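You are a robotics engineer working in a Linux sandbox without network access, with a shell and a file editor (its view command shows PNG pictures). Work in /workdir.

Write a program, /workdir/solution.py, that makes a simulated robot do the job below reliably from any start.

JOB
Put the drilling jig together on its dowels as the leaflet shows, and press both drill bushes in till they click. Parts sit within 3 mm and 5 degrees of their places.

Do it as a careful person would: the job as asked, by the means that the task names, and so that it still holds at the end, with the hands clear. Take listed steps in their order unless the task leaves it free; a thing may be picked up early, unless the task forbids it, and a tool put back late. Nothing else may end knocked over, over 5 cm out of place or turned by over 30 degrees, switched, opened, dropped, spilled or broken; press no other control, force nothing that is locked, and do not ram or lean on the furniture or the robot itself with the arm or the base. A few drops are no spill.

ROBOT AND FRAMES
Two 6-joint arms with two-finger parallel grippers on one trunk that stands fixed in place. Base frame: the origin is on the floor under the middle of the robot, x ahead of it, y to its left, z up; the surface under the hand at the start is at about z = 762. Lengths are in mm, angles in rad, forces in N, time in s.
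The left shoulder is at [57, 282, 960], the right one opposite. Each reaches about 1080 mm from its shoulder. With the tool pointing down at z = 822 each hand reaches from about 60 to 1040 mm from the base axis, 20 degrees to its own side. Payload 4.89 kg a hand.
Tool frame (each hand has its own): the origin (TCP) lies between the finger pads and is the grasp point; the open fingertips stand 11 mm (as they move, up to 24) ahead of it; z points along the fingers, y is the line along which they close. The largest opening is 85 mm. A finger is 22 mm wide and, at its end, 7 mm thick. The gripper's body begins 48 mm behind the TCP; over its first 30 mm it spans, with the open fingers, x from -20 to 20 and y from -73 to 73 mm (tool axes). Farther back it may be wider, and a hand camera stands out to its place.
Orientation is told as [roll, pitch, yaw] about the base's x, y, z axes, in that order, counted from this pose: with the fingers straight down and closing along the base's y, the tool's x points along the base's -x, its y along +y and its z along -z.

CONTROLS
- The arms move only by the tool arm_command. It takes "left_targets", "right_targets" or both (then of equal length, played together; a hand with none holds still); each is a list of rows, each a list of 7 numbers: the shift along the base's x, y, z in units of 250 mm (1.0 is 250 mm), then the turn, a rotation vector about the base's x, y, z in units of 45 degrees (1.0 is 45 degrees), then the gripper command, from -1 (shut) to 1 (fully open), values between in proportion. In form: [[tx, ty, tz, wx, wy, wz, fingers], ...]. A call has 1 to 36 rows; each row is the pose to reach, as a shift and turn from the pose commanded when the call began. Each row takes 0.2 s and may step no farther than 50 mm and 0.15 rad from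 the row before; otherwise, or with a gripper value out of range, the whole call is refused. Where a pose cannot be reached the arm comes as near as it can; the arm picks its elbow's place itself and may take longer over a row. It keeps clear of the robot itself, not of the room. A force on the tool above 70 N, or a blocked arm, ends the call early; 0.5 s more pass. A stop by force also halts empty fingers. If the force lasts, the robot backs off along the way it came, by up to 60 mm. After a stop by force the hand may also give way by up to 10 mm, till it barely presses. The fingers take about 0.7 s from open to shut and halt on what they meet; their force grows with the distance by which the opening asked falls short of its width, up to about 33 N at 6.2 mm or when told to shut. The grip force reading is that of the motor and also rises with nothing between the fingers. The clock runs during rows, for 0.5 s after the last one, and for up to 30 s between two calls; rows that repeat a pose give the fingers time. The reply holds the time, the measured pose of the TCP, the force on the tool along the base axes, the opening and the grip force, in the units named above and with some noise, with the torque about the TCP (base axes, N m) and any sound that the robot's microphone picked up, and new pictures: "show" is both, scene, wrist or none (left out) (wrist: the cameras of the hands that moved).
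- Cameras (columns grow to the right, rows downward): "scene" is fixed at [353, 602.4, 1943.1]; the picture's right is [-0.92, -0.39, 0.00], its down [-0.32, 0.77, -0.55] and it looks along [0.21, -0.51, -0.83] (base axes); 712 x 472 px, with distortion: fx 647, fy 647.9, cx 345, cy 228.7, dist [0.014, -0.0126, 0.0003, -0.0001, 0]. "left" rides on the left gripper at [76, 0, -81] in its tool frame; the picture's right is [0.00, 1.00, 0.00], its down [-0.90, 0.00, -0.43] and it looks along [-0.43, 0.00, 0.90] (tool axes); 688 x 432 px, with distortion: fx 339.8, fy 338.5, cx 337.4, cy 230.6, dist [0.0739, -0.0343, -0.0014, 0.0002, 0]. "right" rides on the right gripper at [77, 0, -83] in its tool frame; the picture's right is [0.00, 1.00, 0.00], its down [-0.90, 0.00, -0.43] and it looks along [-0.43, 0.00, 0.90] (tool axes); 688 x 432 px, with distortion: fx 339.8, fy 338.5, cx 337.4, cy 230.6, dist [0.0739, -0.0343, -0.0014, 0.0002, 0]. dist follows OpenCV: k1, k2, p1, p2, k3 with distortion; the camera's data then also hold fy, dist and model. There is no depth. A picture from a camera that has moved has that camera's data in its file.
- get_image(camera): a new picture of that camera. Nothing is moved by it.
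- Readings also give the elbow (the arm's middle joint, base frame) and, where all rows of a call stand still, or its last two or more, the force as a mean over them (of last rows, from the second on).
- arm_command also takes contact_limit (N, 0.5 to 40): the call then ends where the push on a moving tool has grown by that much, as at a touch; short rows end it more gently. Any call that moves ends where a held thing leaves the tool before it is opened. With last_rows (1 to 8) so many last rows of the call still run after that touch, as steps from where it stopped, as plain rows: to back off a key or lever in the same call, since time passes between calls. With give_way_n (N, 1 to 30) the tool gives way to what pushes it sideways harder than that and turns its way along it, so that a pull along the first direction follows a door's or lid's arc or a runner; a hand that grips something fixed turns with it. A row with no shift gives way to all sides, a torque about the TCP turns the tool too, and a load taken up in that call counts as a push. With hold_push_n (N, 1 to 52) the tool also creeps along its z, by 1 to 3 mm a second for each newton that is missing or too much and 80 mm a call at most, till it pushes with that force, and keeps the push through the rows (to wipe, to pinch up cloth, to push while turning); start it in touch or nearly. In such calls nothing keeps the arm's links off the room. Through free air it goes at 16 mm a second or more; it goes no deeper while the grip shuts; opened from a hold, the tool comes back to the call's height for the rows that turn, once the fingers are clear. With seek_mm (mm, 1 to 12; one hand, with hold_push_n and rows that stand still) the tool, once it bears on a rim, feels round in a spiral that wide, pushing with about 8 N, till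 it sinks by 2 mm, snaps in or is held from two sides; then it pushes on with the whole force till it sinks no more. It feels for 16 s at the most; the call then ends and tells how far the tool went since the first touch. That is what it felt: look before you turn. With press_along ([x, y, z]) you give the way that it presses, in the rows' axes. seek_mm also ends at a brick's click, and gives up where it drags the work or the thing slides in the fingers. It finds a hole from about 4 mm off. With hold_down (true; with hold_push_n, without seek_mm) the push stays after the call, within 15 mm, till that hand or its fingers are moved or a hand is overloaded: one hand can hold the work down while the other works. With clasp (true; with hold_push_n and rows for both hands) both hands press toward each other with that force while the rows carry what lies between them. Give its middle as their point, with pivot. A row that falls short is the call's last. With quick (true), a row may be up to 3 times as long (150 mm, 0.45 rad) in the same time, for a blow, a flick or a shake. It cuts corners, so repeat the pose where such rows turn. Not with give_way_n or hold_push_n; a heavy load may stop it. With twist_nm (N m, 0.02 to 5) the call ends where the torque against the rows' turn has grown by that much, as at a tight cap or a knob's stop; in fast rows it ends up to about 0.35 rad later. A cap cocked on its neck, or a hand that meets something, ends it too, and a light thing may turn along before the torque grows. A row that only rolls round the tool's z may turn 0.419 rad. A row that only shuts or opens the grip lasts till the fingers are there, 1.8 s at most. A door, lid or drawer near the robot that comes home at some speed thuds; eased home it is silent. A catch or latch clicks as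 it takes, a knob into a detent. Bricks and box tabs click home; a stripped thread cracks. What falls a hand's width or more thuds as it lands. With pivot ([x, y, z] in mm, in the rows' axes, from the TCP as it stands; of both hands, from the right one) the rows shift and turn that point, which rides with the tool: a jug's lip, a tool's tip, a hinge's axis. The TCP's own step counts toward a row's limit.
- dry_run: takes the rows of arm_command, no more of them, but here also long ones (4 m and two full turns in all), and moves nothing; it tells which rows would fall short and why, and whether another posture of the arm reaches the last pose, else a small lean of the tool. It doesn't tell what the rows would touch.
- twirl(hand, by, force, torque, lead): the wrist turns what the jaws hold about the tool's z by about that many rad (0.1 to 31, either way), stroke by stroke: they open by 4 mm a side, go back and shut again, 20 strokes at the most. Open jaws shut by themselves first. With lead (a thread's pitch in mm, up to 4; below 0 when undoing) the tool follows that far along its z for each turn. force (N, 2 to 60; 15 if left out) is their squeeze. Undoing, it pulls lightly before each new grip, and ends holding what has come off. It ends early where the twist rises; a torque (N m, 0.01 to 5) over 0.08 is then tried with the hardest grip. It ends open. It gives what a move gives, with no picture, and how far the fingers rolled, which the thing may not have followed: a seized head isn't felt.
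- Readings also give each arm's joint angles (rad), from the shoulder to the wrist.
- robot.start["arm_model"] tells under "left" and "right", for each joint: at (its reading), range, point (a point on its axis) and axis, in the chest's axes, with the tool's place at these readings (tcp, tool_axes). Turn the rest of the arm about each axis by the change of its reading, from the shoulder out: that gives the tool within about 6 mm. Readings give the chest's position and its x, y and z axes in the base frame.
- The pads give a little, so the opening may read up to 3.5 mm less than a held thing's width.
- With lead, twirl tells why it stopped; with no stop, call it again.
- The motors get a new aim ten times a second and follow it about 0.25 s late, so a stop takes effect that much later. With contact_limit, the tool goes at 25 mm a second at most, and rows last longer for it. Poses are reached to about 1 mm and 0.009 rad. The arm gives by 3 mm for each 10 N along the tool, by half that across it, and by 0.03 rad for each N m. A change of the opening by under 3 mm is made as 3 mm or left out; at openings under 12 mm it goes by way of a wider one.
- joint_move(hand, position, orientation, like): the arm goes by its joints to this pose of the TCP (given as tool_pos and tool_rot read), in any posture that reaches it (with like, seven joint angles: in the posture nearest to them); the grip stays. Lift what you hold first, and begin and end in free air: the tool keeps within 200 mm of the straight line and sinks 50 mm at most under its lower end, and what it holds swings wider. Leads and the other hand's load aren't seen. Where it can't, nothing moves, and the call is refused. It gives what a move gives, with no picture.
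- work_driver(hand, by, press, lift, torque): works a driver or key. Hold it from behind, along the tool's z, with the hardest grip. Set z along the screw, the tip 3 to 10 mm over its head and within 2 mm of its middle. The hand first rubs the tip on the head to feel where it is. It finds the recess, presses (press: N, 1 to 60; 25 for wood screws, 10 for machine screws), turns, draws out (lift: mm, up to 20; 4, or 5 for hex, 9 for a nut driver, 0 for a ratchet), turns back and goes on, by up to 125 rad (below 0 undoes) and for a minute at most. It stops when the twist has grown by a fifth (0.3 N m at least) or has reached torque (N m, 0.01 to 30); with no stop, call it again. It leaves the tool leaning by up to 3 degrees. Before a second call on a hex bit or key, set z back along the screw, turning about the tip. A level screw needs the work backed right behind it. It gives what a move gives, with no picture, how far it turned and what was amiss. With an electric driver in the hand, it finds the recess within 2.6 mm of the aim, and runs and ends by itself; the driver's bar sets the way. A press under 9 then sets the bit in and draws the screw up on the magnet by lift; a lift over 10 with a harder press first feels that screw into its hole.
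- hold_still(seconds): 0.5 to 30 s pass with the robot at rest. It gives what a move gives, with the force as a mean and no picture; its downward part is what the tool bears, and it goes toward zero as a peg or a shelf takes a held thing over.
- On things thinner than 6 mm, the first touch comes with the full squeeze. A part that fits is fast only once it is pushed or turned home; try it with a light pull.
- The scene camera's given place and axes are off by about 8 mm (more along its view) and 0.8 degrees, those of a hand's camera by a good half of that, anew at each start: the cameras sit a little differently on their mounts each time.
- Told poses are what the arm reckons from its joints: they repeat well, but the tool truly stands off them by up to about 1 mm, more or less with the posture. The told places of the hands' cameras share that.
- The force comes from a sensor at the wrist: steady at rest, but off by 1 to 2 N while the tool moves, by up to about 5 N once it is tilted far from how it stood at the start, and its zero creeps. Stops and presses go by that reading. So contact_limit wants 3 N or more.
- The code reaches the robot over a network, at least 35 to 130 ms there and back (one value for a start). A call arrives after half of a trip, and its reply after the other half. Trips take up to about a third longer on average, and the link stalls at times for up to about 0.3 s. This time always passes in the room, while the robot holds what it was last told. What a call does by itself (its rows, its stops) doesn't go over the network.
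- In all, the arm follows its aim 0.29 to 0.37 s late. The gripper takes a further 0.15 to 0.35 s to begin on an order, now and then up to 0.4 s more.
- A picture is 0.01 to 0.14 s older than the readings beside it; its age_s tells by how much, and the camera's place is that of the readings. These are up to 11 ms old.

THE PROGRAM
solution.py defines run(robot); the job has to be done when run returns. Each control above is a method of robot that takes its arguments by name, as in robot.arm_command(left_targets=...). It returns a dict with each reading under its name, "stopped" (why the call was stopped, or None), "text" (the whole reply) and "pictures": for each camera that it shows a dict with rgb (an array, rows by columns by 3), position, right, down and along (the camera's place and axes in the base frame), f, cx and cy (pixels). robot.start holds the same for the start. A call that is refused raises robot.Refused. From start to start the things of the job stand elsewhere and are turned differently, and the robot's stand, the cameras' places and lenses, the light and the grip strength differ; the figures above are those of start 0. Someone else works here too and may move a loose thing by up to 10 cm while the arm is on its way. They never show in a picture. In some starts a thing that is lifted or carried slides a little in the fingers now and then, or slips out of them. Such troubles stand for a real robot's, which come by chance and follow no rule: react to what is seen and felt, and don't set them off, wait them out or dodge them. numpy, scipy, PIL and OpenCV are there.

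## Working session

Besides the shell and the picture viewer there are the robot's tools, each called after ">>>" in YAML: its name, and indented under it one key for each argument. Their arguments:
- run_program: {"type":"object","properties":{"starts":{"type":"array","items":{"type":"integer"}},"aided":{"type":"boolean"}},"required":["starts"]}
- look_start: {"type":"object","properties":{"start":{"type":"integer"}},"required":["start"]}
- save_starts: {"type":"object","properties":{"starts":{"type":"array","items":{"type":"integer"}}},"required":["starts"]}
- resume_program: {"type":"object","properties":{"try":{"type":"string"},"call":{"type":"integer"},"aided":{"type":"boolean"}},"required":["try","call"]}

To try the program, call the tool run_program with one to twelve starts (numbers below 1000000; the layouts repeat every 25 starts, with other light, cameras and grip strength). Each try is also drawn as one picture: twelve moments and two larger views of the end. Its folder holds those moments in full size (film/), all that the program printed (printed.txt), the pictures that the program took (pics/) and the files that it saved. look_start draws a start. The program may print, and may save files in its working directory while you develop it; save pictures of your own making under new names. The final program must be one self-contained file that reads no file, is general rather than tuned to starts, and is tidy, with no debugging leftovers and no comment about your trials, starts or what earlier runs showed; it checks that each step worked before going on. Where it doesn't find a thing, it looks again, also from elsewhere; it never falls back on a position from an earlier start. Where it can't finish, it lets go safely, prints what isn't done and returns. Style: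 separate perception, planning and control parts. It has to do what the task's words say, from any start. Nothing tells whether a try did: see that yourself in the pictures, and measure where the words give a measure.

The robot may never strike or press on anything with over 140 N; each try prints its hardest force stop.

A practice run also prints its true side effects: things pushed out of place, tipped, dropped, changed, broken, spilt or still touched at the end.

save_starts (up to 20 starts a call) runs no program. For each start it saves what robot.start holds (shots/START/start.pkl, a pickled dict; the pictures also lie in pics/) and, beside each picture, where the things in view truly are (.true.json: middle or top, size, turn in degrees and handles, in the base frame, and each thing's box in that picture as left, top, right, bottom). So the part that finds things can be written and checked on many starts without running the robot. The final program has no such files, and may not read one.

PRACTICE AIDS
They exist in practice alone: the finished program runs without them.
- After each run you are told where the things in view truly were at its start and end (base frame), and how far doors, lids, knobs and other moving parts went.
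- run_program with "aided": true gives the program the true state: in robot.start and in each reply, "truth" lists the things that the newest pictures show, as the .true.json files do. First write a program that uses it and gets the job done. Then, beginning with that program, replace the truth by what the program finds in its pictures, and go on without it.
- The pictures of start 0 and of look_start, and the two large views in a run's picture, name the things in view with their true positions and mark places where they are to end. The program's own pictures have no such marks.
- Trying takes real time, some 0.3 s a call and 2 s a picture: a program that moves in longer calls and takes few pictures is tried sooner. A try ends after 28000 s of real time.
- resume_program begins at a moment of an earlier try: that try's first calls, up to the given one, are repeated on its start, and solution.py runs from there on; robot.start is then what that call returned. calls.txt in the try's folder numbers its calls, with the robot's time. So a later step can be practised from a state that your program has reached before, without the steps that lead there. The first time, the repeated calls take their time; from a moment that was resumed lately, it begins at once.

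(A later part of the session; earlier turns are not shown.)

```bash
cd /workdir; ls; ls dev; wc -l dev/*.py; cat build.sh
```

```text
build.sh
dev
dev_bak1
dev_bak2
dev_bak3
dev_bak4
exp
pics
runs
shots
solution.py
start0
tmp
base.py
e1.py
e2.py
e3.py
e4.py
e5.py
e6.py
e7.py
e8.py
p00_head.py
p10_shapes.py
p12_kit.py
p14_parts.py
p16_bench.py
p20_view.py
p22_calib.py
p24_board.py
p26_find.py
p30_kin.py
p32_room.py
p34_hold.py
p40_arm.py
p50_skills.py
p60_job.py
xlib.py
    21 dev/base.py
    18 dev/e1.py
    21 dev/e2.py
    56 dev/e3.py
    69 dev/e4.py
    23 dev/e5.py
    16 dev/e6.py
    17 dev/e7.py
     2 dev/e8.py
   103 dev/p00_head.py
   153 dev/p10_shapes.py
    79 dev/p12_kit.py
    98 dev/p14_parts.py
   113 dev/p16_bench.py
   212 dev/p20_view.py
    83 dev/p22_calib.py
    20 dev/p24_board.py
   247 dev/p26_find.py
    80 dev/p30_kin.py
   134 dev/p32_room.py
   258 dev/p34_hold.py
   154 dev/p40_arm.py
   313 dev/p50_skills.py
   259 dev/p60_job.py
    72 dev/xlib.py
  2621 total
#!/bin/bash
# build.sh dev | final
cd /workdir
if [ "$1" = final ]; then cat dev/p[0-8]*.py | grep -v '#D$' > solution.py; else cat dev/p[0-8]*.py dev/xlib.py $2 > solution.py; fi
python -c "import ast;ast.parse(open('solution.py').read())"; python -m pyflakes solution.py 2>/dev/null | head; wc -l solution.py
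```

```bash
cd /workdir; cat dev/p60_job.py
```

```text
# ======================================================================================
# The job
# ======================================================================================

SURE, LIKELY = 0.56, 0.34  # the merits from which on a sighting is believed: at once, and when nothing better shows
TRIES_PER_STEP = 14
# How the left hand's camera looks; the right one mirrors it. At the base: y, distance, yaw, lean and opening.
CALIBRATION_LOOKS = [(20, 215, 0, 0, OPEN), (50, 185, 0, 0, 42), (40, 220, 80, 0, OPEN), (30, 210, -60, -20, 60)]
# Over its half of the bench: x, y and yaw.
NEAR_TARGETS = [(100, 60, 0), (95, 260, -15), (-90, 260, 15), (-110, 60, 0)]
FAR_TARGETS = [(-260, 100, 0), (-250, 360, 15), (-40, 430, 0), (190, 370, -30)]


class Job(Hands):
    """Finds the things, and works through the leaflet's steps."""

    def __init__(self, robot):
        super().__init__(robot)
        self.robot = robot
        self.first_views, self.first_bench = [], Bench()  # the bench as it was before the work began
        self.troubled = False

    # ---- getting ready

    def begin(self):
        """Finds the jig, how the cameras sit on the hands, and the parts."""
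        self.find_workplace()
        views = []
        for arm in self.arms:
            self.calibrate(arm)
            views += self.survey(arm, NEAR_TARGETS)
        self.take_stock(views, SURE)
        self.search_widely(views, [FAR_TARGETS])
        self.first_views, self.unseen = views, []
        self.first_bench.parts = [copy.copy(part) for part in self.bench.parts]

    def find_workplace(self):
        """Lays the work frame roughly onto the jig. While the board doesn't show, the hands' cameras look about."""
        pictures = list(self.robot.start["pictures"].values())
        looks = itertools.product((-35, 35), self.arms)
        while (rough := find_board([View(picture, told_place(picture)) for picture in pictures])) is None:
            yaw, arm = next(looks, (None, None))
            if arm is None:
                raise Trouble("the board isn't to be seen")
            self.check(arm.follow(pose(arm.aim[:3, 3], tool_axes(rad(yaw * arm.sign), rad(15)))))
            pictures.append(arm.picture()[0])
        for arm in self.arms:
            arm.kinematics.origin = rough
        self.busy = list(self.arms)

    def calibrate(self, arm):
        """Looks at the base from several sides; if it shows in too few pictures, also from farther back and ahead."""
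        pictures, found = [], []
        for x in (0, -60, 60):
            for y, distance, yaw, lean, opening in CALIBRATION_LOOKS:
                arm.opening = opening
                if picture := self.picture_of(arm, (x, y, 0), distance, arm.sign * yaw, lean):
                    pictures.append(picture)
                    view = arm.view_of(*picture)
                    if (base := find_base(view, 0)) is not None:
                        found.append((view, base))
            log('  calibration views',len(found))  #D
            if len(found) >= 3:
                arm.set_calibration(*calibrate(*zip(*found), arm.mount))
                arm.cast = colour_cast([arm.view_of(*picture) for picture in pictures])
                return
        raise Trouble("the jig's base isn't to be seen")

    # ---- finding the parts

    def views_of(self, arm, targets, distance):
        """Views of the targets (x, y, yaw) that the hand can get to."""
        arm.opening = OPEN
        pictures = [self.picture_of(arm, (x, y, -20), distance, yaw) for x, y, yaw in targets]
        views = [arm.view_of(*picture) for picture in pictures if picture]
        [keep('survey',v,items=[]) for v in views]  #D
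        return views

    def survey(self, arm, targets, turned=0):
        return self.views_of(arm, [(x, arm.sign * y, arm.sign * (yaw + turned)) for x, y, yaw in targets], 300)

    def nearest_arm(self, point):
        """The hand that is out, unless the point is well on the other's side."""
        def effort(arm):
            return np.linalg.norm((arm.kinematics.shoulder - point)[:2]) - 120 * (arm in self.busy)

        return min(self.arms, key=effort)

    def look_round(self, point, turned=0):
        """Views of a point from three sides; from farther off if something tall stands there."""
        arm, targets = self.nearest_arm(point), [(*point[:2], yaw + turned) for yaw in (-60, 0, 60)]
        return self.views_of(arm, targets, 230) or self.views_of(arm, targets, 420)

    def check_stock(self, views):
        """Corrects the places of the loose parts, and forgets those that the views show empty."""
        for part in self.bench.known():
            others, inside = self.bench.blocks(part), carry(part.place, part.kind.core)
            if sum(view.shows(inside, others).mean() > 0.7 for view in views) > 1:
                seen = sighting(views, part.kind, part.place, others, 1.5, level=True)
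                part.place = seen.place if seen.merit > LIKELY and seen.support > 0.45 else None
                log('  stock',part.kind.name,round(seen.support,2),round(seen.merit,2),seen.place[:3,3].round())  #D

    def is_clutter(self, kind, seen):
        """Whether the first views show the same as a sighting, though no such part lay there."""
        return (all(np.linalg.norm((part.place - seen.place)[:3, 3]) > kind.radius for part in self.first_bench.known(kind))
                and sighting(self.first_views, kind, seen.place, self.first_bench.blocks(), 1.5).merit > 0.75 * seen.merit)

    def take_stock(self, views, least, middle=np.zeros(3), reach=1000.0):
        """Looks in the views for the parts that aren't known, and believes sightings from a least merit on."""
        for kind, group in itertools.groupby(self.bench.missing(), lambda part: part.kind):
            parts = list(group)
            found = [(seen.merit + 0.15, seen) for seen in find_seated(views, self.bench, parts[0])
                     if seen.merit > LIKELY + 0.04]
            found += [(seen.merit, seen) for seen in find_resting(views, self.bench, parts[0], middle, reach)
                      if seen.merit > least and not self.is_clutter(kind, seen)]
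            for _, seen in sorted(found, key=lambda ranked: -ranked[0]):
                if parts and self.bench.has_room(kind, seen.place) and not self.bench.proved_empty(seen.place):
                    parts.pop(0).place = seen.place
                    log('  spot',kind.name,round(seen.merit,2),seen.place[:3,3].round(),seen.place[:3,2].round(1))  #D

    def search_widely(self, views, areas, turned=0):
        """Adds views of more and more of the bench till all parts are known."""
        for targets in areas:
            if self.bench.missing():
                for arm in sorted(self.arms, key=lambda arm: arm not in self.busy):
                    views += self.survey(arm, targets, turned)
                self.take_stock(views, SURE)
        self.take_stock(views, LIKELY)

    def search(self, tries):
        """Finds out how things stand: round where the work went on, and then farther off if a part is missing."""
        turned = 25 * (tries % 3 - 1)
        views = self.look_round(self.focus, turned)
        self.find_jig(views)
        self.check_stock(views)
        self.take_stock(views, SURE, self.focus, 190)
        self.search_widely(views, [NEAR_TARGETS, FAR_TARGETS], turned)

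    # ---- the steps

    def choose(self, step):
        """The best route and first move for a step. A part that has fallen onto the jig is taken first."""
        kind, base = STEPS[step][0], BASE.at(self.bench.base)[0]
        parts = self.bench.known(kind)
        if not parts:
            raise Trouble(f"no {kind.name} is to be seen")
        fallen = [part for part in parts if base.distance(part.place[:3, 3] * (1, 1, 0)) < 5]
        if fallen and (plan := plan_step(self.bench, self.reaches, fallen, step))[1].cost < np.inf:
            return plan
        return plan_step(self.bench, self.reaches, parts, step)

    def bring(self, step, tries):
        """Brings a part into the step's seat, or at least a stage nearer to it."""
        route, move = self.choose(step)
        level = np.abs(route.part.place[2, :3]).max() > 0.99
        awkward = level and move.skew and move.width > 40 and tries < 4  # tipped fingers don't square up so wide a part
        if move.cost == np.inf or awkward or self.bench.failures_at(route.part.place) > 2:
            self.check_stock(self.look_round(route.part.place[:3, 3]))
            if route.part.place is not None:
                self.drag(route.part)
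            self.troubled = True
            return
        self.take(route, move)
        for search_width in (2, 4):
            move, views = self.hover(-tries / 2)
            if not move.home:
                self.set_down()
                return
            if self.load.support < 0.45 - tries / 20:
                raise Trouble(f"the {route.part.kind.name} doesn't sit in the fingers as it should")
            if self.insert(step, move, views, search_width):
                return
        raise Trouble(f"the {route.part.kind.name} doesn't go in")

    def finish(self, part, step, clicked):
        """Presses a seated part home and checks by a picture that it is in its place."""
        arm = self.nearest_arm(part.place[:3, 3])
        if self.press(arm, part, step, clicked):
            views = [arm.look()]
            self.find_jig(views)
            goal = self.bench.goal(step)
            fit = self.fit_in_jig(views, part, goal)
            log(f'   check {fit.support:.2f} n {fit.count}',offset(goal,fit.place)*DEG,truth_error(arm,part.kind,goal)); keep('check',views[0],items=[(part.kind.name,fit.place)])  #D
            if fit.support > 0.55 and np.linalg.norm(offset(goal, fit.place)[:3]) < 2.8:
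                part.place, part.step = fit.place, step
                return
        part.place = None
        raise Trouble(f"the {part.kind.name} isn't home")

    def put_away(self):
        """Sets down what the hand holds, on a free spot if it can get to one, and else where it is."""
        try:
            if self.load:
                self.hover(np.inf)
        except Trouble as trouble:
            print(f"While a part was put away, {trouble}.")
        if self.load:
            self.set_down()

    def do_step(self, step):
        """Works at a step till it is done."""
        for tries in range(TRIES_PER_STEP):
            log(f'STEP {step} try {tries} t {self.robot.now:.0f} call {self.robot.calls}'); snapshot(self,step,tries)  #D
            try:
                if self.troubled or not self.bench.known(STEPS[step][0]):
                    self.put_away()
                    self.search(tries)
                self.troubled, clicks = False, self.clicks
                if self.bench.seated(step) is None:
                    self.bring(step, tries)
                if part := self.bench.seated(step):
                    self.finish(part, step, self.clicks > clicks)
                    return
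            except Trouble as trouble:
                print(f"Step {step + 1}: {trouble}.")
                log('TROUBLE',trouble)  #D
                self.troubled = True
        raise Trouble(f"step {step + 1} can't be done")

    def inspect(self):
        """Looks over the finished jig, and opens anew the step of any part that should show and doesn't."""
        views = self.look_round(carry(self.bench.base, POCKETS[1] / 2))
        self.find_jig(views)
        for part in self.bench.placed():
            fit = self.fit_in_jig(views, part, part.place)
            log(f'   final {part.step} {fit.support:.2f} n {fit.count}',offset(self.bench.goal(part.step),fit.place)[:3])  #D
            if fit.count > 40 and fit.support < 0.3:
                part.place = part.step = None

    def work(self):
        for _ in range(2):
            if self.bench.open_steps():
                for step in self.bench.open_steps():
                    self.do_step(step)
                self.inspect()

    def leave(self):
        """Lets go of what is held, and takes the hands away."""
        for action in (self.put_away, *(functools.partial(self.park, arm) for arm in self.arms)):
            try:
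                action()
            except Trouble as trouble:
                print(f"While the hands were taken away, {trouble}.")


def run(robot):
    job = Job(robot)
    try:
        job.begin()
        job.work()
    except Trouble as trouble:
        print(f"Giving up: {trouble}.")
        log('GAVE UP',trouble)  #D
    finally:
        job.leave()
    undone = [f"step {step + 1} ({STEPS[step][0].name})" for step in job.bench.open_steps()]
    print("Not done: " + ", ".join(undone) + "." if undone else "The jig is put together.")
```

```bash
cd /workdir; cat dev/p50_skills.py
```

```text
# ======================================================================================
# Control: looking, taking, inserting and pressing
# ======================================================================================

STILL_THERE = 0.33  # the support from which on a known part is believed to lie where it was
GRIP_PUSH, TIP_PUSH = 20.0, 55.0  # the hardest push on a part that is held, and with the shut fingertips
# Where a part is tried on its dowels, one after the other: off the aim along it, across it, and by a twist.
PECKS = sorted(itertools.product((0, 1.4, -1.4, 2.8, -2.8), (0, 1.4, -1.4, 2.8, -2.8), (0, 0.016, -0.016)),
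               key=lambda peck: np.linalg.norm(np.multiply(peck, (0.77, 1, 120))))[:35]


@dataclass
class Load:
    """The part in a hand."""

    arm: Arm
    route: Route
    held: np.ndarray     # its pose in the tool's frame
    width: float
    sinking: np.ndarray  # the way down in the tool's frame, as it was taken up
    support: float = 0   # how well the last pictures bear out its pose

    @property
    def part(self):
        return self.route.part

    @property
    def place(self):
        return self.arm.pose @ self.held


class Hands:
    """Works with one arm at a time, while the other waits out of the way."""

    def __init__(self, robot):
        self.arms = [Arm(robot, side) for side in ("left", "right")]
        self.reaches = [arm.kinematics for arm in self.arms]
        self.bench = Bench()
        self.unseen = [box_between((-250, -420, BENCH_LEVEL), (200, 400, 40))]  # where anything may lie
        self.busy = []  # the arms that aren't parked
        self.load = None
        self.focus = np.zeros(3)  # where the work is going on

    @property
    def clicks(self):
        return sum(arm.clicks for arm in self.arms)

    def terrain(self):
        return Terrain(self.bench.blocks() + self.unseen)

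    # ---- moving about

    def park(self, arm):
        if arm in self.busy:
            self.swing(arm, arm.kinematics.parked())
            self.busy.remove(arm)

    def travel(self, arm, target):
        for other in self.arms:
            if other is not arm:
                self.park(other)
        self.busy = [arm]
        self.swing(arm, target)

    def way_to(self, arm, target):
        load = self.load and carry(self.load.held, self.load.part.kind.skin)
        return plan_way(self.terrain(), arm.kinematics, arm.aim, target, self.load.width if self.load else arm.opening, load)

    def swing(self, arm, target):
        """Moves through free air. A hand that is hemmed in feels its way up first."""
        for _ in range(3):
            if legs := self.way_to(arm, target):
                return self.check(arm.play(legs))
            log('   HEMMED',arm.aim[:3,3],target[:3,3])  #D
            if self.way_to(arm, arm.kinematics.parked()):
                break
            arm.shift(unit(Z - arm.aim[:3, 2]) * 30, contact_limit=8)
        raise Trouble(f"there is no free way for the {arm.side} hand")

    def check(self, stopped=None):
        """Raises Trouble if the part has left the fingers, or a move through free air was stopped."""
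        if self.load and self.load.arm.gap < self.load.width - 5:
            load, self.load = self.load, None
            self.focus = load.place[:3, 3]
            raise Trouble(f"the {load.part.kind.name} slipped out of the fingers")
        if stopped:
            raise Trouble(f"a move was stopped ({stopped})")

    def picture_of(self, arm, target, distance, yaw=0.0, lean=0.0):
        """Takes a picture of a point with a hand's camera; None if the hand can't get there."""
        tool = plan_view(self.terrain(), arm.kinematics, arm.mount, np.array(target, float), distance, rad(yaw), rad(lean))
        if tool is None:
            return None
        self.travel(arm, tool)
        return arm.picture()

    def find_jig(self, views):
        """Corrects the jig's pose; tells how far it has moved."""
        others = [block for part in self.bench.known() for block in part.kind.shape.at(part.place)]
        others += self.load.part.kind.shape.at(self.load.place) if self.load else []
        fit, before = fit_jig(views, self.bench, others), self.bench.base
        log(f'   jig sup {fit.support:.2f} n {fit.count}',offset(self.bench.base,fit.place)*DEG); keep('jig',views[-1],items=[(self.bench.jig(),fit.place)])  #D
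        if fit.support > 0.4:
            self.bench.move_base(pose(fit.place[:3, 3], turn(Z * turn_of(fit.place[:3, :3])[2])))
        return np.abs(carry(self.bench.base, HOLES) - carry(before, HOLES)).max()

    def fit_in_jig(self, views, part, near):
        """The fit of a part that is thought to sit at a pose in the jig."""
        sway = 1.0 / part.kind.radius
        belief = Belief(near, (0.8, 0.8, 0.3, sway, sway, sway))
        return fit_shape(views, part.kind.shape, belief, (5, 3, 2), self.bench.blocks(part))

    # ---- taking a part

    def take(self, route, move):
        arm, part, kind = self.arms[move.hand], route.part, route.part.kind
        self.focus = part.place[:3, 3]
        arm.opening = opening_for(move.width, move.skew)
        if not self.way_to(arm, backed(move.tool, STAND_OFF)):
            self.bench.failed.append((self.focus, move.tool, False))
        self.travel(arm, backed(move.tool, STAND_OFF))
        view = arm.look()
        seen = sighting([view], kind, move.place, self.bench.blocks(part), 1.5)
        log(f'  take {kind.name} {arm.side} lean {np.degrees(np.arccos(min(1,-move.tool[2,2]))):.0f} skew {move.skew} w {move.width:.0f} cost {move.cost:.1f} sup {seen.support:.2f} merit {seen.merit:.2f}',offset(move.place,seen.place)*DEG,'at',move.place[:3,3].round(),truth_error(arm,kind,seen.place)); keep('take',view,items=[(kind.name,seen.place)])  #D
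        if seen.support < STILL_THERE or np.linalg.norm((seen.place - move.place)[:3, 3]) > 6:
            part.place = None
            raise Trouble(f"the {kind.name} isn't where it was")
        part.place, tool = seen.place, seen.place @ inverse(move.place) @ move.tool
        self.check(arm.follow(backed(tool, 36)))
        if arm.follow(tool, contact_limit=8) and np.linalg.norm(offset(arm.pose, tool)[:3]) > 2.5:
            log('   met',offset(tool,arm.pose)*DEG,arm.force)  #D
            self.bench.failed.append((self.focus, tool, False))
            arm.follow(backed(tool, STAND_OFF))
            raise Trouble(f"the fingers met something on their way to the {kind.name}")
        arm.set_opening(SHUT)
        log('   gap',arm.gap,'F',arm.force,'off',offset(tool,arm.pose)*DEG)  #D
        if not -4 < arm.gap - move.width < 2.5 + 20 * abs(move.skew):
            self.bench.failed.append((self.focus, tool, arm.gap < 3))
            part.place = part.place if arm.gap > 3 else None
            self.let_go(arm, max(arm.gap, move.width))
            raise Trouble(f"the fingers didn't close on the {kind.name} as they should")
        closing = np.eye(3)[np.abs((inverse(move.place) @ move.tool)[:3, 1]).argmax()]
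        held = squared_in_fingers(kind, inverse(arm.pose) @ part.place, closing)
        self.load, part.place = Load(arm, route, held, move.width, -arm.pose[2, :3]), None
        self.check(arm.shift(Z * 36, pace=8))

    def let_go(self, arm, width):
        if self.load:
            self.load.part.place, self.load = self.load.place, None
        arm.set_opening(opening_for(width))
        arm.follow(backed(arm.aim, STAND_OFF))

    def drag(self, part):
        """Draws a part that can't be grasped into the open, with the shut fingertips on its top."""
        self.focus = part.place[:3, 3]
        plan = plan_drag(self.bench, self.reaches, part)
        if plan is None:
            raise Trouble(f"the {part.kind.name} can't be grasped where it lies")
        hand, tool, way = plan
        arm = self.arms[hand]
        arm.opening = SHUT
        self.travel(arm, shifted(tool, Z * 24))
        log('  drag',part.kind.name,arm.side,way,truth_error(arm,part.kind,part.place))  #D
        if arm.shift(-Z * 30, pace=2, contact_limit=4):
            arm.shift(way, pace=3, hold_push_n=6, press_along=[0, 0, -1])
        log('   dragged',arm.force,said(arm),truth_error(arm,part.kind,part.place))  #D
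        part.place = None
        arm.shift(Z * 40)

    # ---- putting it down

    def hover(self, bias):
        """Carries the part to just above where it is best put down; returns that move and views from there."""
        load, arm, kind = self.load, self.load.arm, self.load.part.kind
        for _ in range(4):
            for move in itertools.islice(load.route.putting(self.arms.index(arm), load.held, load.width, bias), 6):
                above = shifted(move.tool, Z * (kind.depth * move.home + 7))
                if self.way_to(arm, shifted(above, Z * 20)):
                    break
            else:
                raise Trouble(f"the {kind.name} can't be put anywhere as it is held")
            self.travel(arm, shifted(above, Z * 20))
            self.focus, views = move.place[:3, 3], [arm.look()]
            touched = arm.follow(above, contact_limit=6)
            self.check()
            views.append(arm.look())
            fit = fit_held(views, kind, load.held, load.sinking)
            log(f'   held sup {fit.support:.2f} n {fit.count}',np.r_[fit.place[:3,3]-load.held[:3,3],turn_of(fit.place[:3,:3]@load.held[:3,:3].T)[1]*57.3],truth_error(arm,kind,views[-1].tool@fit.place),'TOUCHED' if touched else '',f'home {move.home} lean {np.degrees(np.arccos(min(1,-move.tool[2,2]))):.0f}'); [keep('held',v,items=[(kind.name,v.tool@fit.place)],before=load.held,sinking=load.sinking) for v in views]  #D
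            slid = np.abs(carry(fit.place, kind.core) - carry(load.held, kind.core)).max()
            load.held, load.support = fit.place, fit.support
            if slid < 2.5 and not (touched and move.home):
                return move, views
            self.check(arm.shift(Z * 20))
        raise Trouble(f"the {kind.name} can't be brought to its place")

    def set_down(self):
        """Lowers the part till it stands on something, and lets go."""
        load, arm = self.load, self.load.arm
        arm.zero = arm.force
        for _ in range(6):
            if arm.shift(-Z * 50, pace=2, contact_limit=4):
                break
        arm.ease()
        log('   set at',load.place[:3,3],load.place[:3,2],arm.force,truth_error(arm,load.part.kind,load.place))  #D
        self.focus = load.place[:3, 3]
        self.let_go(arm, load.width)
        place = load.part.place
        sunk = -self.bench.terrain(load.part).room(place[None], load.part.kind.skin, 0)[0]
        load.part.place = shifted(place, Z * sunk) if abs(sunk) < 3 else None

    def peck(self, goal):
        """Tries a drilled part on the tips of its dowels, afresh at spot after spot; False if it doesn't go over them.

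        Dowels sway along with a part that is rubbed on them, and a long bar that is pushed tips in the fingers and wedges.
        """
        load, arm = self.load, self.load.arm
        for along, across, twist in PECKS:
            tool = shifted(nudged(goal, np.r_[along, across, 0, 0, 0, twist]), Z * load.part.kind.depth) @ inverse(load.held)
            arm.command([shifted(tool, Z * rise) for rise in (4.5, 4.5, 2, -0.5, -2.5, -4.5, -4.5, -4.5)], touching=True)
            log(f'   peck {along} {across} {twist}',(load.place-goal)[:3,3],arm.force-arm.zero)  #D
            self.check()
            if (arm.force - arm.zero)[2] < 2.2:
                return True
            arm.command([shifted(tool, Z * 4.5)] * 2, touching=True)
        return False

    def sink(self, goal, search_width):
        """Lowers the part into its seat, feeling round for it if it stands on the rim; False if it doesn't enter."""
        load, arm, kind = self.load, self.load.arm, self.load.part.kind

        def height():
            return (load.place - goal)[2, 3]

        def entered():
            return height() < kind.depth - (2 if kind.round else 2.5)

        for force in (12, 18):
            for rise in (7, 4.5):
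                arm.follow(shifted(goal @ inverse(load.held), Z * (kind.depth + rise)))
            arm.zero = arm.force
            log('   aligned',np.r_[load.place[:3,3]-goal[:3,3],turn_of(load.place[:3,:3]@goal[:3,:3].T)]*DEG)  #D
            if kind in DRILLED and force == 12 and not self.peck(goal):
                if kind is FENCE:
                    return False
                continue
            arm.shift(-Z * (height() + 3), pace=2, contact_limit=force - 3)
            log(f'   down h {height():.1f}',load.place[:2,3]-goal[:2,3],'F',arm.force,said(arm),truth_error(arm,kind,goal))  #D
            if kind is STOP and entered() and height() > 20:  # it has caught on the end of the fence or of the guide
                arm.shift(3 * Z + 1.8 * self.bench.base[:3, 1])
                arm.shift(-Z * (height() + 3), pace=2, contact_limit=force - 3)
                log(f'   again h {height():.1f}',load.place[:2,3]-goal[:2,3],'F',arm.force,said(arm),truth_error(arm,kind,goal))  #D
            if not entered():
                arm.seek(force, search_width)
                log(f'   SEEK h {height():.1f}',load.place[:2,3]-goal[:2,3],'F',arm.force,said(arm),truth_error(arm,kind,goal))  #D
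            self.check()
            if entered():
                return True
            arm.shift(Z * 7)
        return False

    def insert(self, step, move, views, search_width):
        """Brings the part into its seat, as far as it goes while the fingers hold it; False if it doesn't enter."""
        load, arm, kind = self.load, self.load.arm, self.load.part.kind
        if self.find_jig(views) > 5:
            return False
        if kind is BUSH:
            bridge = next(part for part in self.bench.parts if part.kind is BRIDGE)
            bridge.place = self.fit_in_jig(views, bridge, bridge.place).place
        goal = nearest_equal(kind, self.bench.entry(step), move.place)
        if not self.sink(goal, search_width):
            return False
        if (left := (load.place - goal)[2, 3]) > 1.2:
            arm.push(goal @ inverse(load.held) if kind is DOWEL else shifted(arm.pose, -Z * left), GRIP_PUSH)
            log(f'   more h {(load.place-goal)[2,3]:.1f}',load.place[:2,3]-goal[:2,3],'F',arm.force,said(arm),truth_error(arm,kind,goal))  #D
        arm.ease()
        place = shifted(self.bench.goal(step), Z * max((load.place - goal)[2, 3], 0))
        self.let_go(arm, load.width)
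        load.part.place = place
        return True

    def press(self, arm, part, step, clicked):
        """Feels with the shut fingertips how high a part stands in its seat, and presses it home; False if it stays up."""
        kind, goal = part.kind, self.bench.goal(step)
        self.focus = goal[:3, 3]
        top = Z * kind.skin[:, 2].max()
        home = plan_press(self.bench.terrain(part), arm.kinematics, carry(goal, top), arm.pose)
        if home is None:
            raise Trouble(f"the {kind.name} can't be reached to press it")
        touch = shifted(home, carry(nearest_equal(kind, part.place, goal), top) - carry(goal, top))
        arm.opening, clicks = SHUT, arm.clicks
        self.travel(arm, shifted(touch, Z * 24))
        arm.zero = arm.force

        def height():
            return (arm.pose - home)[2, 3]

        if not arm.follow(shifted(touch, Z * 3), contact_limit=6):
            arm.shift(-Z * (height() + 6), pace=2, contact_limit=6)
        log(f'   press 8 h {height():.1f}',(arm.pose-home)[:2,3],'F',arm.force,said(arm),truth_error(arm,kind,goal))  #D
        if kind is BUSH and not clicked and height() > -3:
            arm.push(shifted(home, -Z * 3), TIP_PUSH)
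            log(f'   press 55 h {height():.1f}',(arm.pose-home)[:2,3],'clicks',arm.clicks-clicks,truth_error(arm,kind,goal))  #D
        elif height() > 1.2:
            arm.push(shifted(home, Z * 0.3), TIP_PUSH)
            log(f'   press 55 h {height():.1f}',(arm.pose-home)[:2,3],truth_error(arm,kind,goal))  #D
        left = height()
        part.place = shifted(goal, Z * max(left, 0))
        arm.shift(Z * 14, pace=10)
        arm.opening = 50
        arm.shift(Z * 35)
        return abs(left) < 1.5
```

```bash
cd /workdir; cat dev/p00_head.py dev/p10_shapes.py dev/p12_kit.py dev/p14_parts.py
```

```text
"""Puts the drilling jig together: pads, dowels, fence, guide, end stop, bridge and bushes.

Lengths are in mm, angles in rad, forces in N. Poses are 4 x 4 matrices.
"""
import copy
import functools
import itertools
from dataclasses import dataclass

import cv2
import numpy as np
from scipy.optimize import least_squares
from scipy.spatial.transform import Rotation

# ======================================================================================
# Geometry
# ======================================================================================

X, Y, Z = np.eye(3)
DOWN = np.diag([-1.0, 1.0, -1.0])  # the tool's axes at roll = pitch = yaw = 0
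rad = np.radians


def batches(items, size):
    return [items[first:first + size] for first in range(0, len(items), size)]


def unit(v):
    return v / (np.linalg.norm(v, axis=-1, keepdims=True) + 1e-12)


def turn(vector):
    """The rotation matrix of a rotation vector."""
    return cv2.Rodrigues(np.asarray(vector, float))[0]


def turn_of(matrix):
    """The rotation vector of a rotation matrix."""
    return Rotation.from_matrix(matrix).as_rotvec()


def pose(position=(0, 0, 0), rotation=None):
    result = np.eye(4)
    result[:3, 3] = position
    if rotation is not None:
        result[:3, :3] = rotation
    return result


def inverse(a):
    return pose(-a[:3, :3].T @ a[:3, 3], a[:3, :3].T)


def carry(a, points):
    """Points of a frame, told in the frame that its pose is given in."""
    return np.asarray(points, float) @ a[:3, :3].T + a[:3, 3]


def carry_all(poses, points):
    """The same for many poses at once."""
    return points @ poses[:, :3, :3].transpose(0, 2, 1) + poses[:, None, :3, 3]


def shifted(a, shift):
    result = a.copy()
    result[..., :3, 3] += shift
    return result


def nudged(a, step):
    """A pose moved by a shift and a rotation vector, both in its own axes."""
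    return a @ pose(step[:3], turn(step[3:]))


def offset(a, b):
    """The step that nudges pose a into pose b."""
    between = inverse(a) @ b
    return np.r_[between[:3, 3], turn_of(between[:3, :3])]


def blend(a, b, share):
    """The pose at that share of the straight way from a to b."""
    return nudged(a, offset(a, b) * share)


def steered(a, points, targets):
    """A pose moved on the level, so that two points that ride with it come as near as can be to two targets."""
    before, after = ((pair[1] - pair[0]) @ [1, 1j, 0] for pair in (points, targets))
    return pose(targets.mean(0) * (1, 1, 0), turn(Z * np.angle(after / before))) @ shifted(a, -points.mean(0) * (1, 1, 0))


def frame(z_axis, x_hint):
    """Axes with the given z, and x as near to the hint as can be."""
    z_axis = unit(np.asarray(z_axis, float))
    y_axis = unit(np.cross(z_axis, x_hint))
    return np.column_stack([np.cross(y_axis, z_axis), y_axis, z_axis])


def tool_axes(yaw, lean=0.0):
    """Fingers down, leant away from the camera's side by lean, then turned about the vertical."""
    return turn(Z * yaw) @ turn(-Y * lean) @ DOWN


# ======================================================================================
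# Shapes
# ======================================================================================


@dataclass
class Block:
    """A box, or a cylinder about its z, given by its pose and its half sizes."""

    place: np.ndarray
    half: np.ndarray
    round: bool = False

    def moved(self, a):
        return Block(a @ self.place, self.half, self.round)

    def distance(self, points):
        """The signed distance of points from the surface."""
        local = np.abs((points - self.place[:3, 3]) @ self.place[:3, :3])
        if self.round:
            beyond = np.stack([np.hypot(local[..., 0], local[..., 1]), local[..., 2]], -1) - self.half[1:]
        else:
            beyond = local - self.half
        return np.linalg.norm(np.maximum(beyond, 0), axis=-1) + np.minimum(beyond.max(-1), 0)

    def entry(self, eye, rays, grow=0.0):
        """How many lengths of each ray it takes to enter the block; infinite if it misses."""
        start = (eye - self.place[:3, 3]) @ self.place[:3, :3]
        way = rays @ self.place[:3, :3] + 1e-9
        half = self.half + grow
        one, other = (-half - start) / way, (half - start) / way
        enter, leave = np.minimum(one, other).max(-1), np.maximum(one, other).min(-1)
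        if self.round:
            square = (way[..., :2] ** 2).sum(-1)
            middle = -(way[..., :2] * start[..., :2]).sum(-1) / square
            spread = middle**2 - ((start[..., :2] ** 2).sum(-1) - half[0] ** 2) / square
            root = np.sqrt(np.maximum(spread, 0))
            enter, leave = np.maximum(enter, middle - root), np.minimum(leave, middle + root)
        return np.where((enter < leave) & (leave > 0), enter, np.inf)

    def skin(self, spacing):
        """Points all over the surface."""
        def steps(half):
            return np.linspace(-half, half, max(2, int(np.ceil(2 * half / spacing)) + 1))

        if self.round:
            angles = np.linspace(0, 2 * np.pi, max(8, int(2 * np.pi * self.half[0] / spacing)), endpoint=False)
            rim = np.column_stack([np.cos(angles), np.sin(angles), 0 * angles]) * self.half[0]
            local = np.vstack([rim + Z * z for z in steps(self.half[2])] + [Z * self.half[2], -Z * self.half[2]])
        else:
            local = np.array(list(itertools.product(*map(steps, self.half))))
            local = local[np.isclose(np.abs(local), self.half).any(1)]
        return carry(self.place, local)


def box(middle, size):
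    return Block(pose(middle), np.array(size) / 2)


def box_between(low, high):
    return box((np.array(low) + high) / 2, np.abs(np.array(high, float) - low))


def cylinder(middle, diameter, height):
    return Block(pose(middle), np.array([diameter, diameter, height]) / 2, round=True)


# An edge is sampled in rows of: point, tangent, the normals of the two faces that meet there, kind.
OUTLINE, CREASE, HOLLOW = 0, 1, 2


def straight_edge(a, b, normals, kind, spacing):
    count = max(3, int(np.linalg.norm(b - a) / spacing))
    share = (np.arange(count)[:, None] + 1) / (count + 1)
    return np.hstack([a + (b - a) * share, np.tile(np.r_[unit(b - a), np.ravel(normals), kind], (count, 1))])


def round_edge(middle, diameter, face, kind, count=20):
    """The rim of a hole (HOLLOW) or of a cylinder (OUTLINE) in a face that looks up (1) or down (-1)."""
    angles = np.linspace(0, 2 * np.pi, count, endpoint=False)
    out = np.column_stack([np.cos(angles), np.sin(angles), 0 * angles])
    up = np.tile(Z * face, (count, 1))
    second = up if kind == HOLLOW else out
    return np.column_stack([middle + out * diameter / 2, np.cross(up, out), up, second, np.full(count, kind)])


def rectangle_edges(middle, size, kind, spacing):
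    """The rim of a pocket (HOLLOW) or of a plate's top (OUTLINE)."""
    corners = np.array(middle) + np.array([[1, -1, 0], [1, 1, 0], [-1, 1, 0], [-1, -1, 0]]) * np.r_[size, 0] / 2
    return np.vstack([straight_edge(a, b, (Z, Z), kind, spacing) for a, b in zip(corners, np.roll(corners, -1, 0))])


def box_edges(size, spacing):
    half, rows = np.array(size) / 2, []
    for axis, (s, t) in itertools.product(range(3), itertools.product((1, -1), repeat=2)):
        along, first, second = np.roll(np.eye(3), -axis, axis=0)
        middle = (s * first + t * second) * half
        rows.append(straight_edge(middle - along * half, middle + along * half, (s * first, t * second), OUTLINE, spacing))
    return np.vstack(rows)


@dataclass
class Shape:
    """A rigid thing as the blocks that it fills and the edges that a camera can see of it."""

    blocks: list
    edges: np.ndarray

    def at(self, place):
        return [block.moved(place) for block in self.blocks]

    def joined(self, other, place):
        """This shape together with another that has the given pose in its frame."""
        directions = (other.edges[:, 3:12].reshape(-1, 3, 3) @ place[:3, :3].T).reshape(-1, 9)
        edges = np.column_stack([carry(place, other.edges[:, :3]), directions, other.edges[:, 12]])
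        return Shape(self.blocks + other.at(place), np.vstack([self.edges, edges]))

    def seen_from(self, eye):
        """The points, tangents and kinds of the edges that show from a point in the shape's frame.

        Tangents run so that the shape (or the hollow) lies on their left.
        """
        point, tangent, first, second = (self.edges[:, i:i + 3] for i in (0, 3, 6, 9))
        sight = unit(eye - point)
        one, other = (first * sight).sum(1), (second * sight).sum(1)
        fold = (first * second).sum(1)
        folded, faint = fold < 0.9, (fold > 0.5) & (fold < 0.9) & (np.minimum(one, other) > 0)
        kind = np.where(folded & (np.minimum(one, other) > 0), CREASE, self.edges[:, 12])
        outward = (np.cross(tangent, sight) * (first + second)).sum(1)
        tangent = np.where((folded & (outward < 0))[:, None], -tangent, tangent)
        rows = [np.column_stack([point, tangent, kind])[(np.maximum(one, other) > np.where(folded, 0.0, 0.2)) & ~faint]]
        for block in self.blocks:
            radius, (x, y, _) = block.half[0], carry(inverse(block.place), eye)
            if block.round and np.hypot(x, y) > 1.2 * radius:
                heights = np.linspace(-1, 1, int(block.half[2]) + 2)[:, None] * (block.half[2] - 1.5)
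                for side in (1, -1):
                    angle = np.arctan2(y, x) + side * np.arccos(radius / np.hypot(x, y))
                    line = carry(block.place, radius * (X * np.cos(angle) + Y * np.sin(angle)) + Z * heights)
                    rows.append(np.column_stack([line, np.tile(np.r_[block.place[:3, 2] * side, OUTLINE], (len(line), 1))]))
        rows = np.vstack(rows)
        if len(self.blocks) > 1:
            rows = rows[~hidden(eye, rows[:, :3], self.blocks, grow=-0.8)]
        return rows[:, :3], rows[:, 3:6], rows[:, 6]


def hidden(eye, points, blocks, grow=0.0):
    """Which of the points one of the blocks covers from the eye."""
    covered = np.zeros(points.shape[:-1], bool)
    for block in blocks:
        covered |= block.entry(eye, points - eye, grow) < 1
    return covered


# ======================================================================================
# The kit and the gripper
# ======================================================================================
# The jig's frame lies in the middle of the base's top face, y along it toward the end stop.

BASE_SIZE = (110.0, 290.0, 24.0)
BOARD_LEVEL, BENCH_LEVEL = -24.0, -36.0
BENCH_HEIGHT = 762.0  # above the floor
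HOLES = np.array([[32.5, -90, 0], [32.5, 70, 0], [32.5, 124, 0], [-32.5, 10, 0], [-32.5, 70, 0], [-32.5, 124, 0]])
POCKETS = np.array([[0, -85.0, 0], [0, 70.0, 0]])
BASE = Shape(
    [box((0, 0, -12), BASE_SIZE)],
    np.vstack([round_edge(hole, 10.1, 1, HOLLOW) for hole in HOLES]
              + [rectangle_edges(pocket, (34.8, 60.8), HOLLOW, 5) for pocket in POCKETS]
              + [rectangle_edges((0, 0, 0), BASE_SIZE[:2], OUTLINE, 8)]))

DOWEL_SLOTS = np.array([[x, y, 6.0] for y in (196, 238, 280) for x in (-55, 0)])  # the middles of parts in the racks
BUSH_SLOTS = np.array([[-70, y, -11.0] for y in (-215, -275)])

# What the board carries: itself, the base, the dowel rack, the bush rack and the corner brackets.
ON_BOARD = [box_between((-115, -310, BENCH_LEVEL), (185, 310, BOARD_LEVEL)), *BASE.blocks,
            box_between((-70, 181, BOARD_LEVEL), (15, 295, -4)),
            box_between((-88, -295, BOARD_LEVEL), (-52, -195, -10)),
            *(box_between((x * inner, y * near, BOARD_LEVEL), (x * 69, y * 159, -14))
              for x in (1, -1) for y in (1, -1) for inner, near in ((55, 117), (27, 145)))]
# What stands round it: the leaflet, the switch box, the stand of drill bits and the wall.
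ROUND_BOARD = [Block(pose((277, 0, 97), turn(Y * rad(15))), np.array([40, 212, 150])),
               box_between((238, 248, BENCH_LEVEL), (330, 535, 85)),
               box_between((105, 385, BENCH_LEVEL), (165, 535, 95)),
               box_between((375, -700, BENCH_LEVEL), (450, 700, 900))]
SEARCHED = np.array([[-380.0, -520.0], [300.0, 520.0]])  # the corners of the area in which parts are looked for

OPEN, SHUT = 85.0, 0.0
PAD_LENGTH, PAD_WIDTH, PAD_THICKNESS, TIP_RADIUS = 37.5, 22.0, 7.3, 5.0
# The palm, the gripper's body with the wrist, the box on its back and the camera, in the tool's frame.
HAND_BODY = [box_between((-20, -38, -90), (20, 38, -48)), cylinder((0, 0, -160), 80, 160),
             box_between((-58, -20, -132), (-38, 20, -84)),
             Block(pose((82, 0, -94), turn(-Y * rad(25.5))), np.full(3, 14.0))]


def tip_ahead(gap):
    """How far the fingertips stand ahead of the TCP; they swing forward as they close."""
    return np.sqrt(57.5**2 - (gap / 2 - 5.7) ** 2) - 33.0


def finger_blocks(gap):
    """Both fingers in the tool's frame: the two pads, the two plates behind them, then the links."""
    tip, fingers = tip_ahead(gap), []
    for side in (1, -1):
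        def across(y):
            return side * (gap / 2 + y)

        blocks = [box_between((-11, across(0), tip - PAD_LENGTH), (11, across(PAD_THICKNESS), tip)),
                  box_between((-8, across(7), tip - 36), (8, across(14), tip - 5)),
                  box_between((-14, across(2), tip - 52), (14, across(20), tip - 31))]
        for root, end, width in (((0, side * 13, -77), (0, across(7.5), tip - 44.5), 39),
                                 ((0, side * (56 + gap / 11), -66 - gap / 4), (0, across(25.5), tip - 51), 30)):
            way = np.subtract(end, root)
            place = pose(np.add(end, root) / 2, frame(way, X))
            blocks.append(Block(place, np.array([width / 2, 6.5, np.linalg.norm(way) / 2 + 6])))
        fingers.append(blocks)
    return [block for pair in zip(*fingers) for block in pair]


def finger_edges(gap):
    """The edges of the finger pads that the hand's own camera sees sharply."""
    tip, half, rows = tip_ahead(gap), PAD_WIDTH / 2, []
    corner = TIP_RADIUS * (1 - np.sqrt(0.5))
    for side in (1, -1):
        inner, outer = side * gap / 2, side * (gap / 2 + PAD_THICKNESS)
        ends = [((half - corner, inner, tip - corner), (half - corner, outer, tip - corner)),
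                ((half, inner + side, tip - PAD_LENGTH), (half, outer, tip - PAD_LENGTH))]
        if gap > 30:
            ends += [((-half, inner, tip - PAD_LENGTH), (-half, inner, tip - TIP_RADIUS)),
                     ((-half + TIP_RADIUS, inner, tip), (half - TIP_RADIUS, inner, tip))]
        rows += [straight_edge(np.array(a), np.array(b), (X, X), OUTLINE, 1.5) for a, b in ends]
    return np.vstack(rows)




def drilled(size, holes, spacing):
    """A box with holes (x, y, diameter) through it along its z."""
    rims = [round_edge(np.array([x, y, face * size[2] / 2]), diameter, face, HOLLOW)
            for x, y, diameter in holes for face in (1, -1)]
    return Shape([box((0, 0, 0), size)], np.vstack([box_edges(size, spacing)] + rims))


def bar_shape(length, hole):
    return drilled((length, 26, 30), [(hole, 0, 10.4), (-hole, 0, 10.4)], 3 + length / 80)


def bridge_shape():
    shape = drilled((91, 58, 12), [(32.5, 0, 10.4), (-32.5, 0, 10.4), (0, 16, 16), (0, -16, 16)], 3.5)
    off_corner = (np.abs(shape.edges[:, 0]) < 41) | (np.abs(shape.edges[:, 1]) < 24.5)
    return Shape(shape.blocks, shape.edges[off_corner])


def dowel_shape():
    rims = [round_edge(Z * height * face, diameter, face, OUTLINE, 14) for face in (1, -1) for height, diameter in ((28.3, 10), (30, 7))]
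    for rim, normal in zip(rims, itertools.cycle((slice(6, 9), slice(9, 12)))):
        rim[:, normal] = unit(rim[:, 6:9] + rim[:, 9:12])  # both rims border on the chamfer
    return Shape([cylinder((0, 0, 0), 10, 60)], np.vstack(rims))


def bush_shape():
    rims = [round_edge(Z * 10.5, 20.9, 1, OUTLINE, 28), round_edge(Z * 0.7, 21.6, -1, OUTLINE, 24),
            round_edge(Z * -10.2, 15.2, -1, OUTLINE, 24)]
    bores = [round_edge(Z * 10.0 * face, 10, face, HOLLOW, 14) for face in (1, -1)]
    return Shape([cylinder((0, 0, 5.5), 22, 10), cylinder((0, 0, -5), 16, 11)], np.vstack(rims + bores))


@dataclass(eq=False)
class Kind:
    """A kind of part. Its frame lies in its middle, with z up as it sits in the jig and x along it."""

    name: str
    shape: Shape
    colour: tuple = ()    # log(red / green) and log(blue / green), less those of the board
    variance: tuple = ()  # how far that colour may be off, in the same terms
    rests: tuple = ()     # the turns that bring it into each way that it can lie on a flat top
    depth: float = 0.0    # how far it sinks from its first touch with the jig till it is home
    reversible: bool = True

    @property
    def round(self):
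        return self.shape.blocks[0].round

    def skin(self):
        return np.vstack([block.skin(6) for block in self.shape.blocks])

    def core(self):
        """A few points spread through its inside."""
        corners = np.array([[1, 1, 1], [1, -1, -1], [-1, 1, -1], [-1, -1, 1], [0.4, -1, 1], [-0.4, 1, 1], [0, 0, -1]])
        return np.vstack([carry(block.place, corners * block.half * (0.55 if self.round else 0.75))
                          for block in self.shape.blocks])

    def radius(self):
        return np.linalg.norm(self.skin, axis=1).max()

    def symmetries(self):
        """The turns that leave it the same."""
        spins = np.linspace(0, 2 * np.pi, 24 if self.round else 2, endpoint=False)
        flips = (0, np.pi) if self.reversible else (0,)
        return np.array([pose(rotation=turn(X * flip) @ turn(Z * spin)) for flip in flips for spin in spins])


UPRIGHT, UPSIDE_DOWN, ON_SIDE, ON_END = np.eye(3), turn(Y * np.pi), turn(X * np.pi / 2), turn(Y * np.pi / 2)
BOX_RESTS = (UPRIGHT, ON_SIDE, ON_END)
PAD = Kind("backing pad", drilled((60, 34, 20), [], 3), (0.45, -0.29), (0.05, 0.09), BOX_RESTS, 8)
DOWEL = Kind("dowel", dowel_shape(), (0.42, -0.32), (0.1, 0.16), (UPRIGHT, ON_END), 16)
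FENCE = Kind("long fence", bar_shape(240, 80), (0.64, -0.47), (0.07, 0.2), BOX_RESTS, 44)
GUIDE = Kind("short guide", bar_shape(140, 30), (-0.3, 0.67), (0.3, 0.2), BOX_RESTS, 44)
STOP = Kind("end stop", bar_shape(91, 32.5), (0.39, -1.6), (0.1, 0.55), BOX_RESTS, 44)
BRIDGE = Kind("bush bridge", bridge_shape(), (1.45, -0.35), (0.4, 0.35), BOX_RESTS, 14)
BUSH = Kind("drill bush", bush_shape(), (0.21, 0.03), (0.11, 0.15), (UPRIGHT, UPSIDE_DOWN, ON_END, turn(Y * rad(75))),
            11, reversible=False)
DRILLED = [FENCE, GUIDE, STOP, BRIDGE]  # the kinds that go onto dowels
PARTS = [*DRILLED, PAD, PAD, BUSH, BUSH, *[DOWEL] * 6]

# The leaflet's steps, in its order: the kind of part and its place in the jig's frame.
LENGTHWISE = turn(Z * np.pi / 2)
STEPS = [*((PAD, pose(pocket + 2 * Z, LENGTHWISE)) for pocket in POCKETS),
         *((DOWEL, pose(hole + 14 * Z)) for hole in HOLES),
         (FENCE, pose((32.5, -10, 15), LENGTHWISE)), (GUIDE, pose((-32.5, 40, 15), LENGTHWISE)),
         (STOP, pose((0, 124, 15))), (BRIDGE, pose((0, 70, 36))),
         (BUSH, pose((0, 86, 41.5))), (BUSH, pose((0, 54, 41.5)))]


def nearest_equal(kind, place, near):
    """Of the poses that put a part of the kind into the same place, the one that is turned least from another."""
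    equal = place @ kind.symmetries
    return equal[(equal[:, :3, :3] * near[:3, :3]).sum((1, 2)).argmax()]
```

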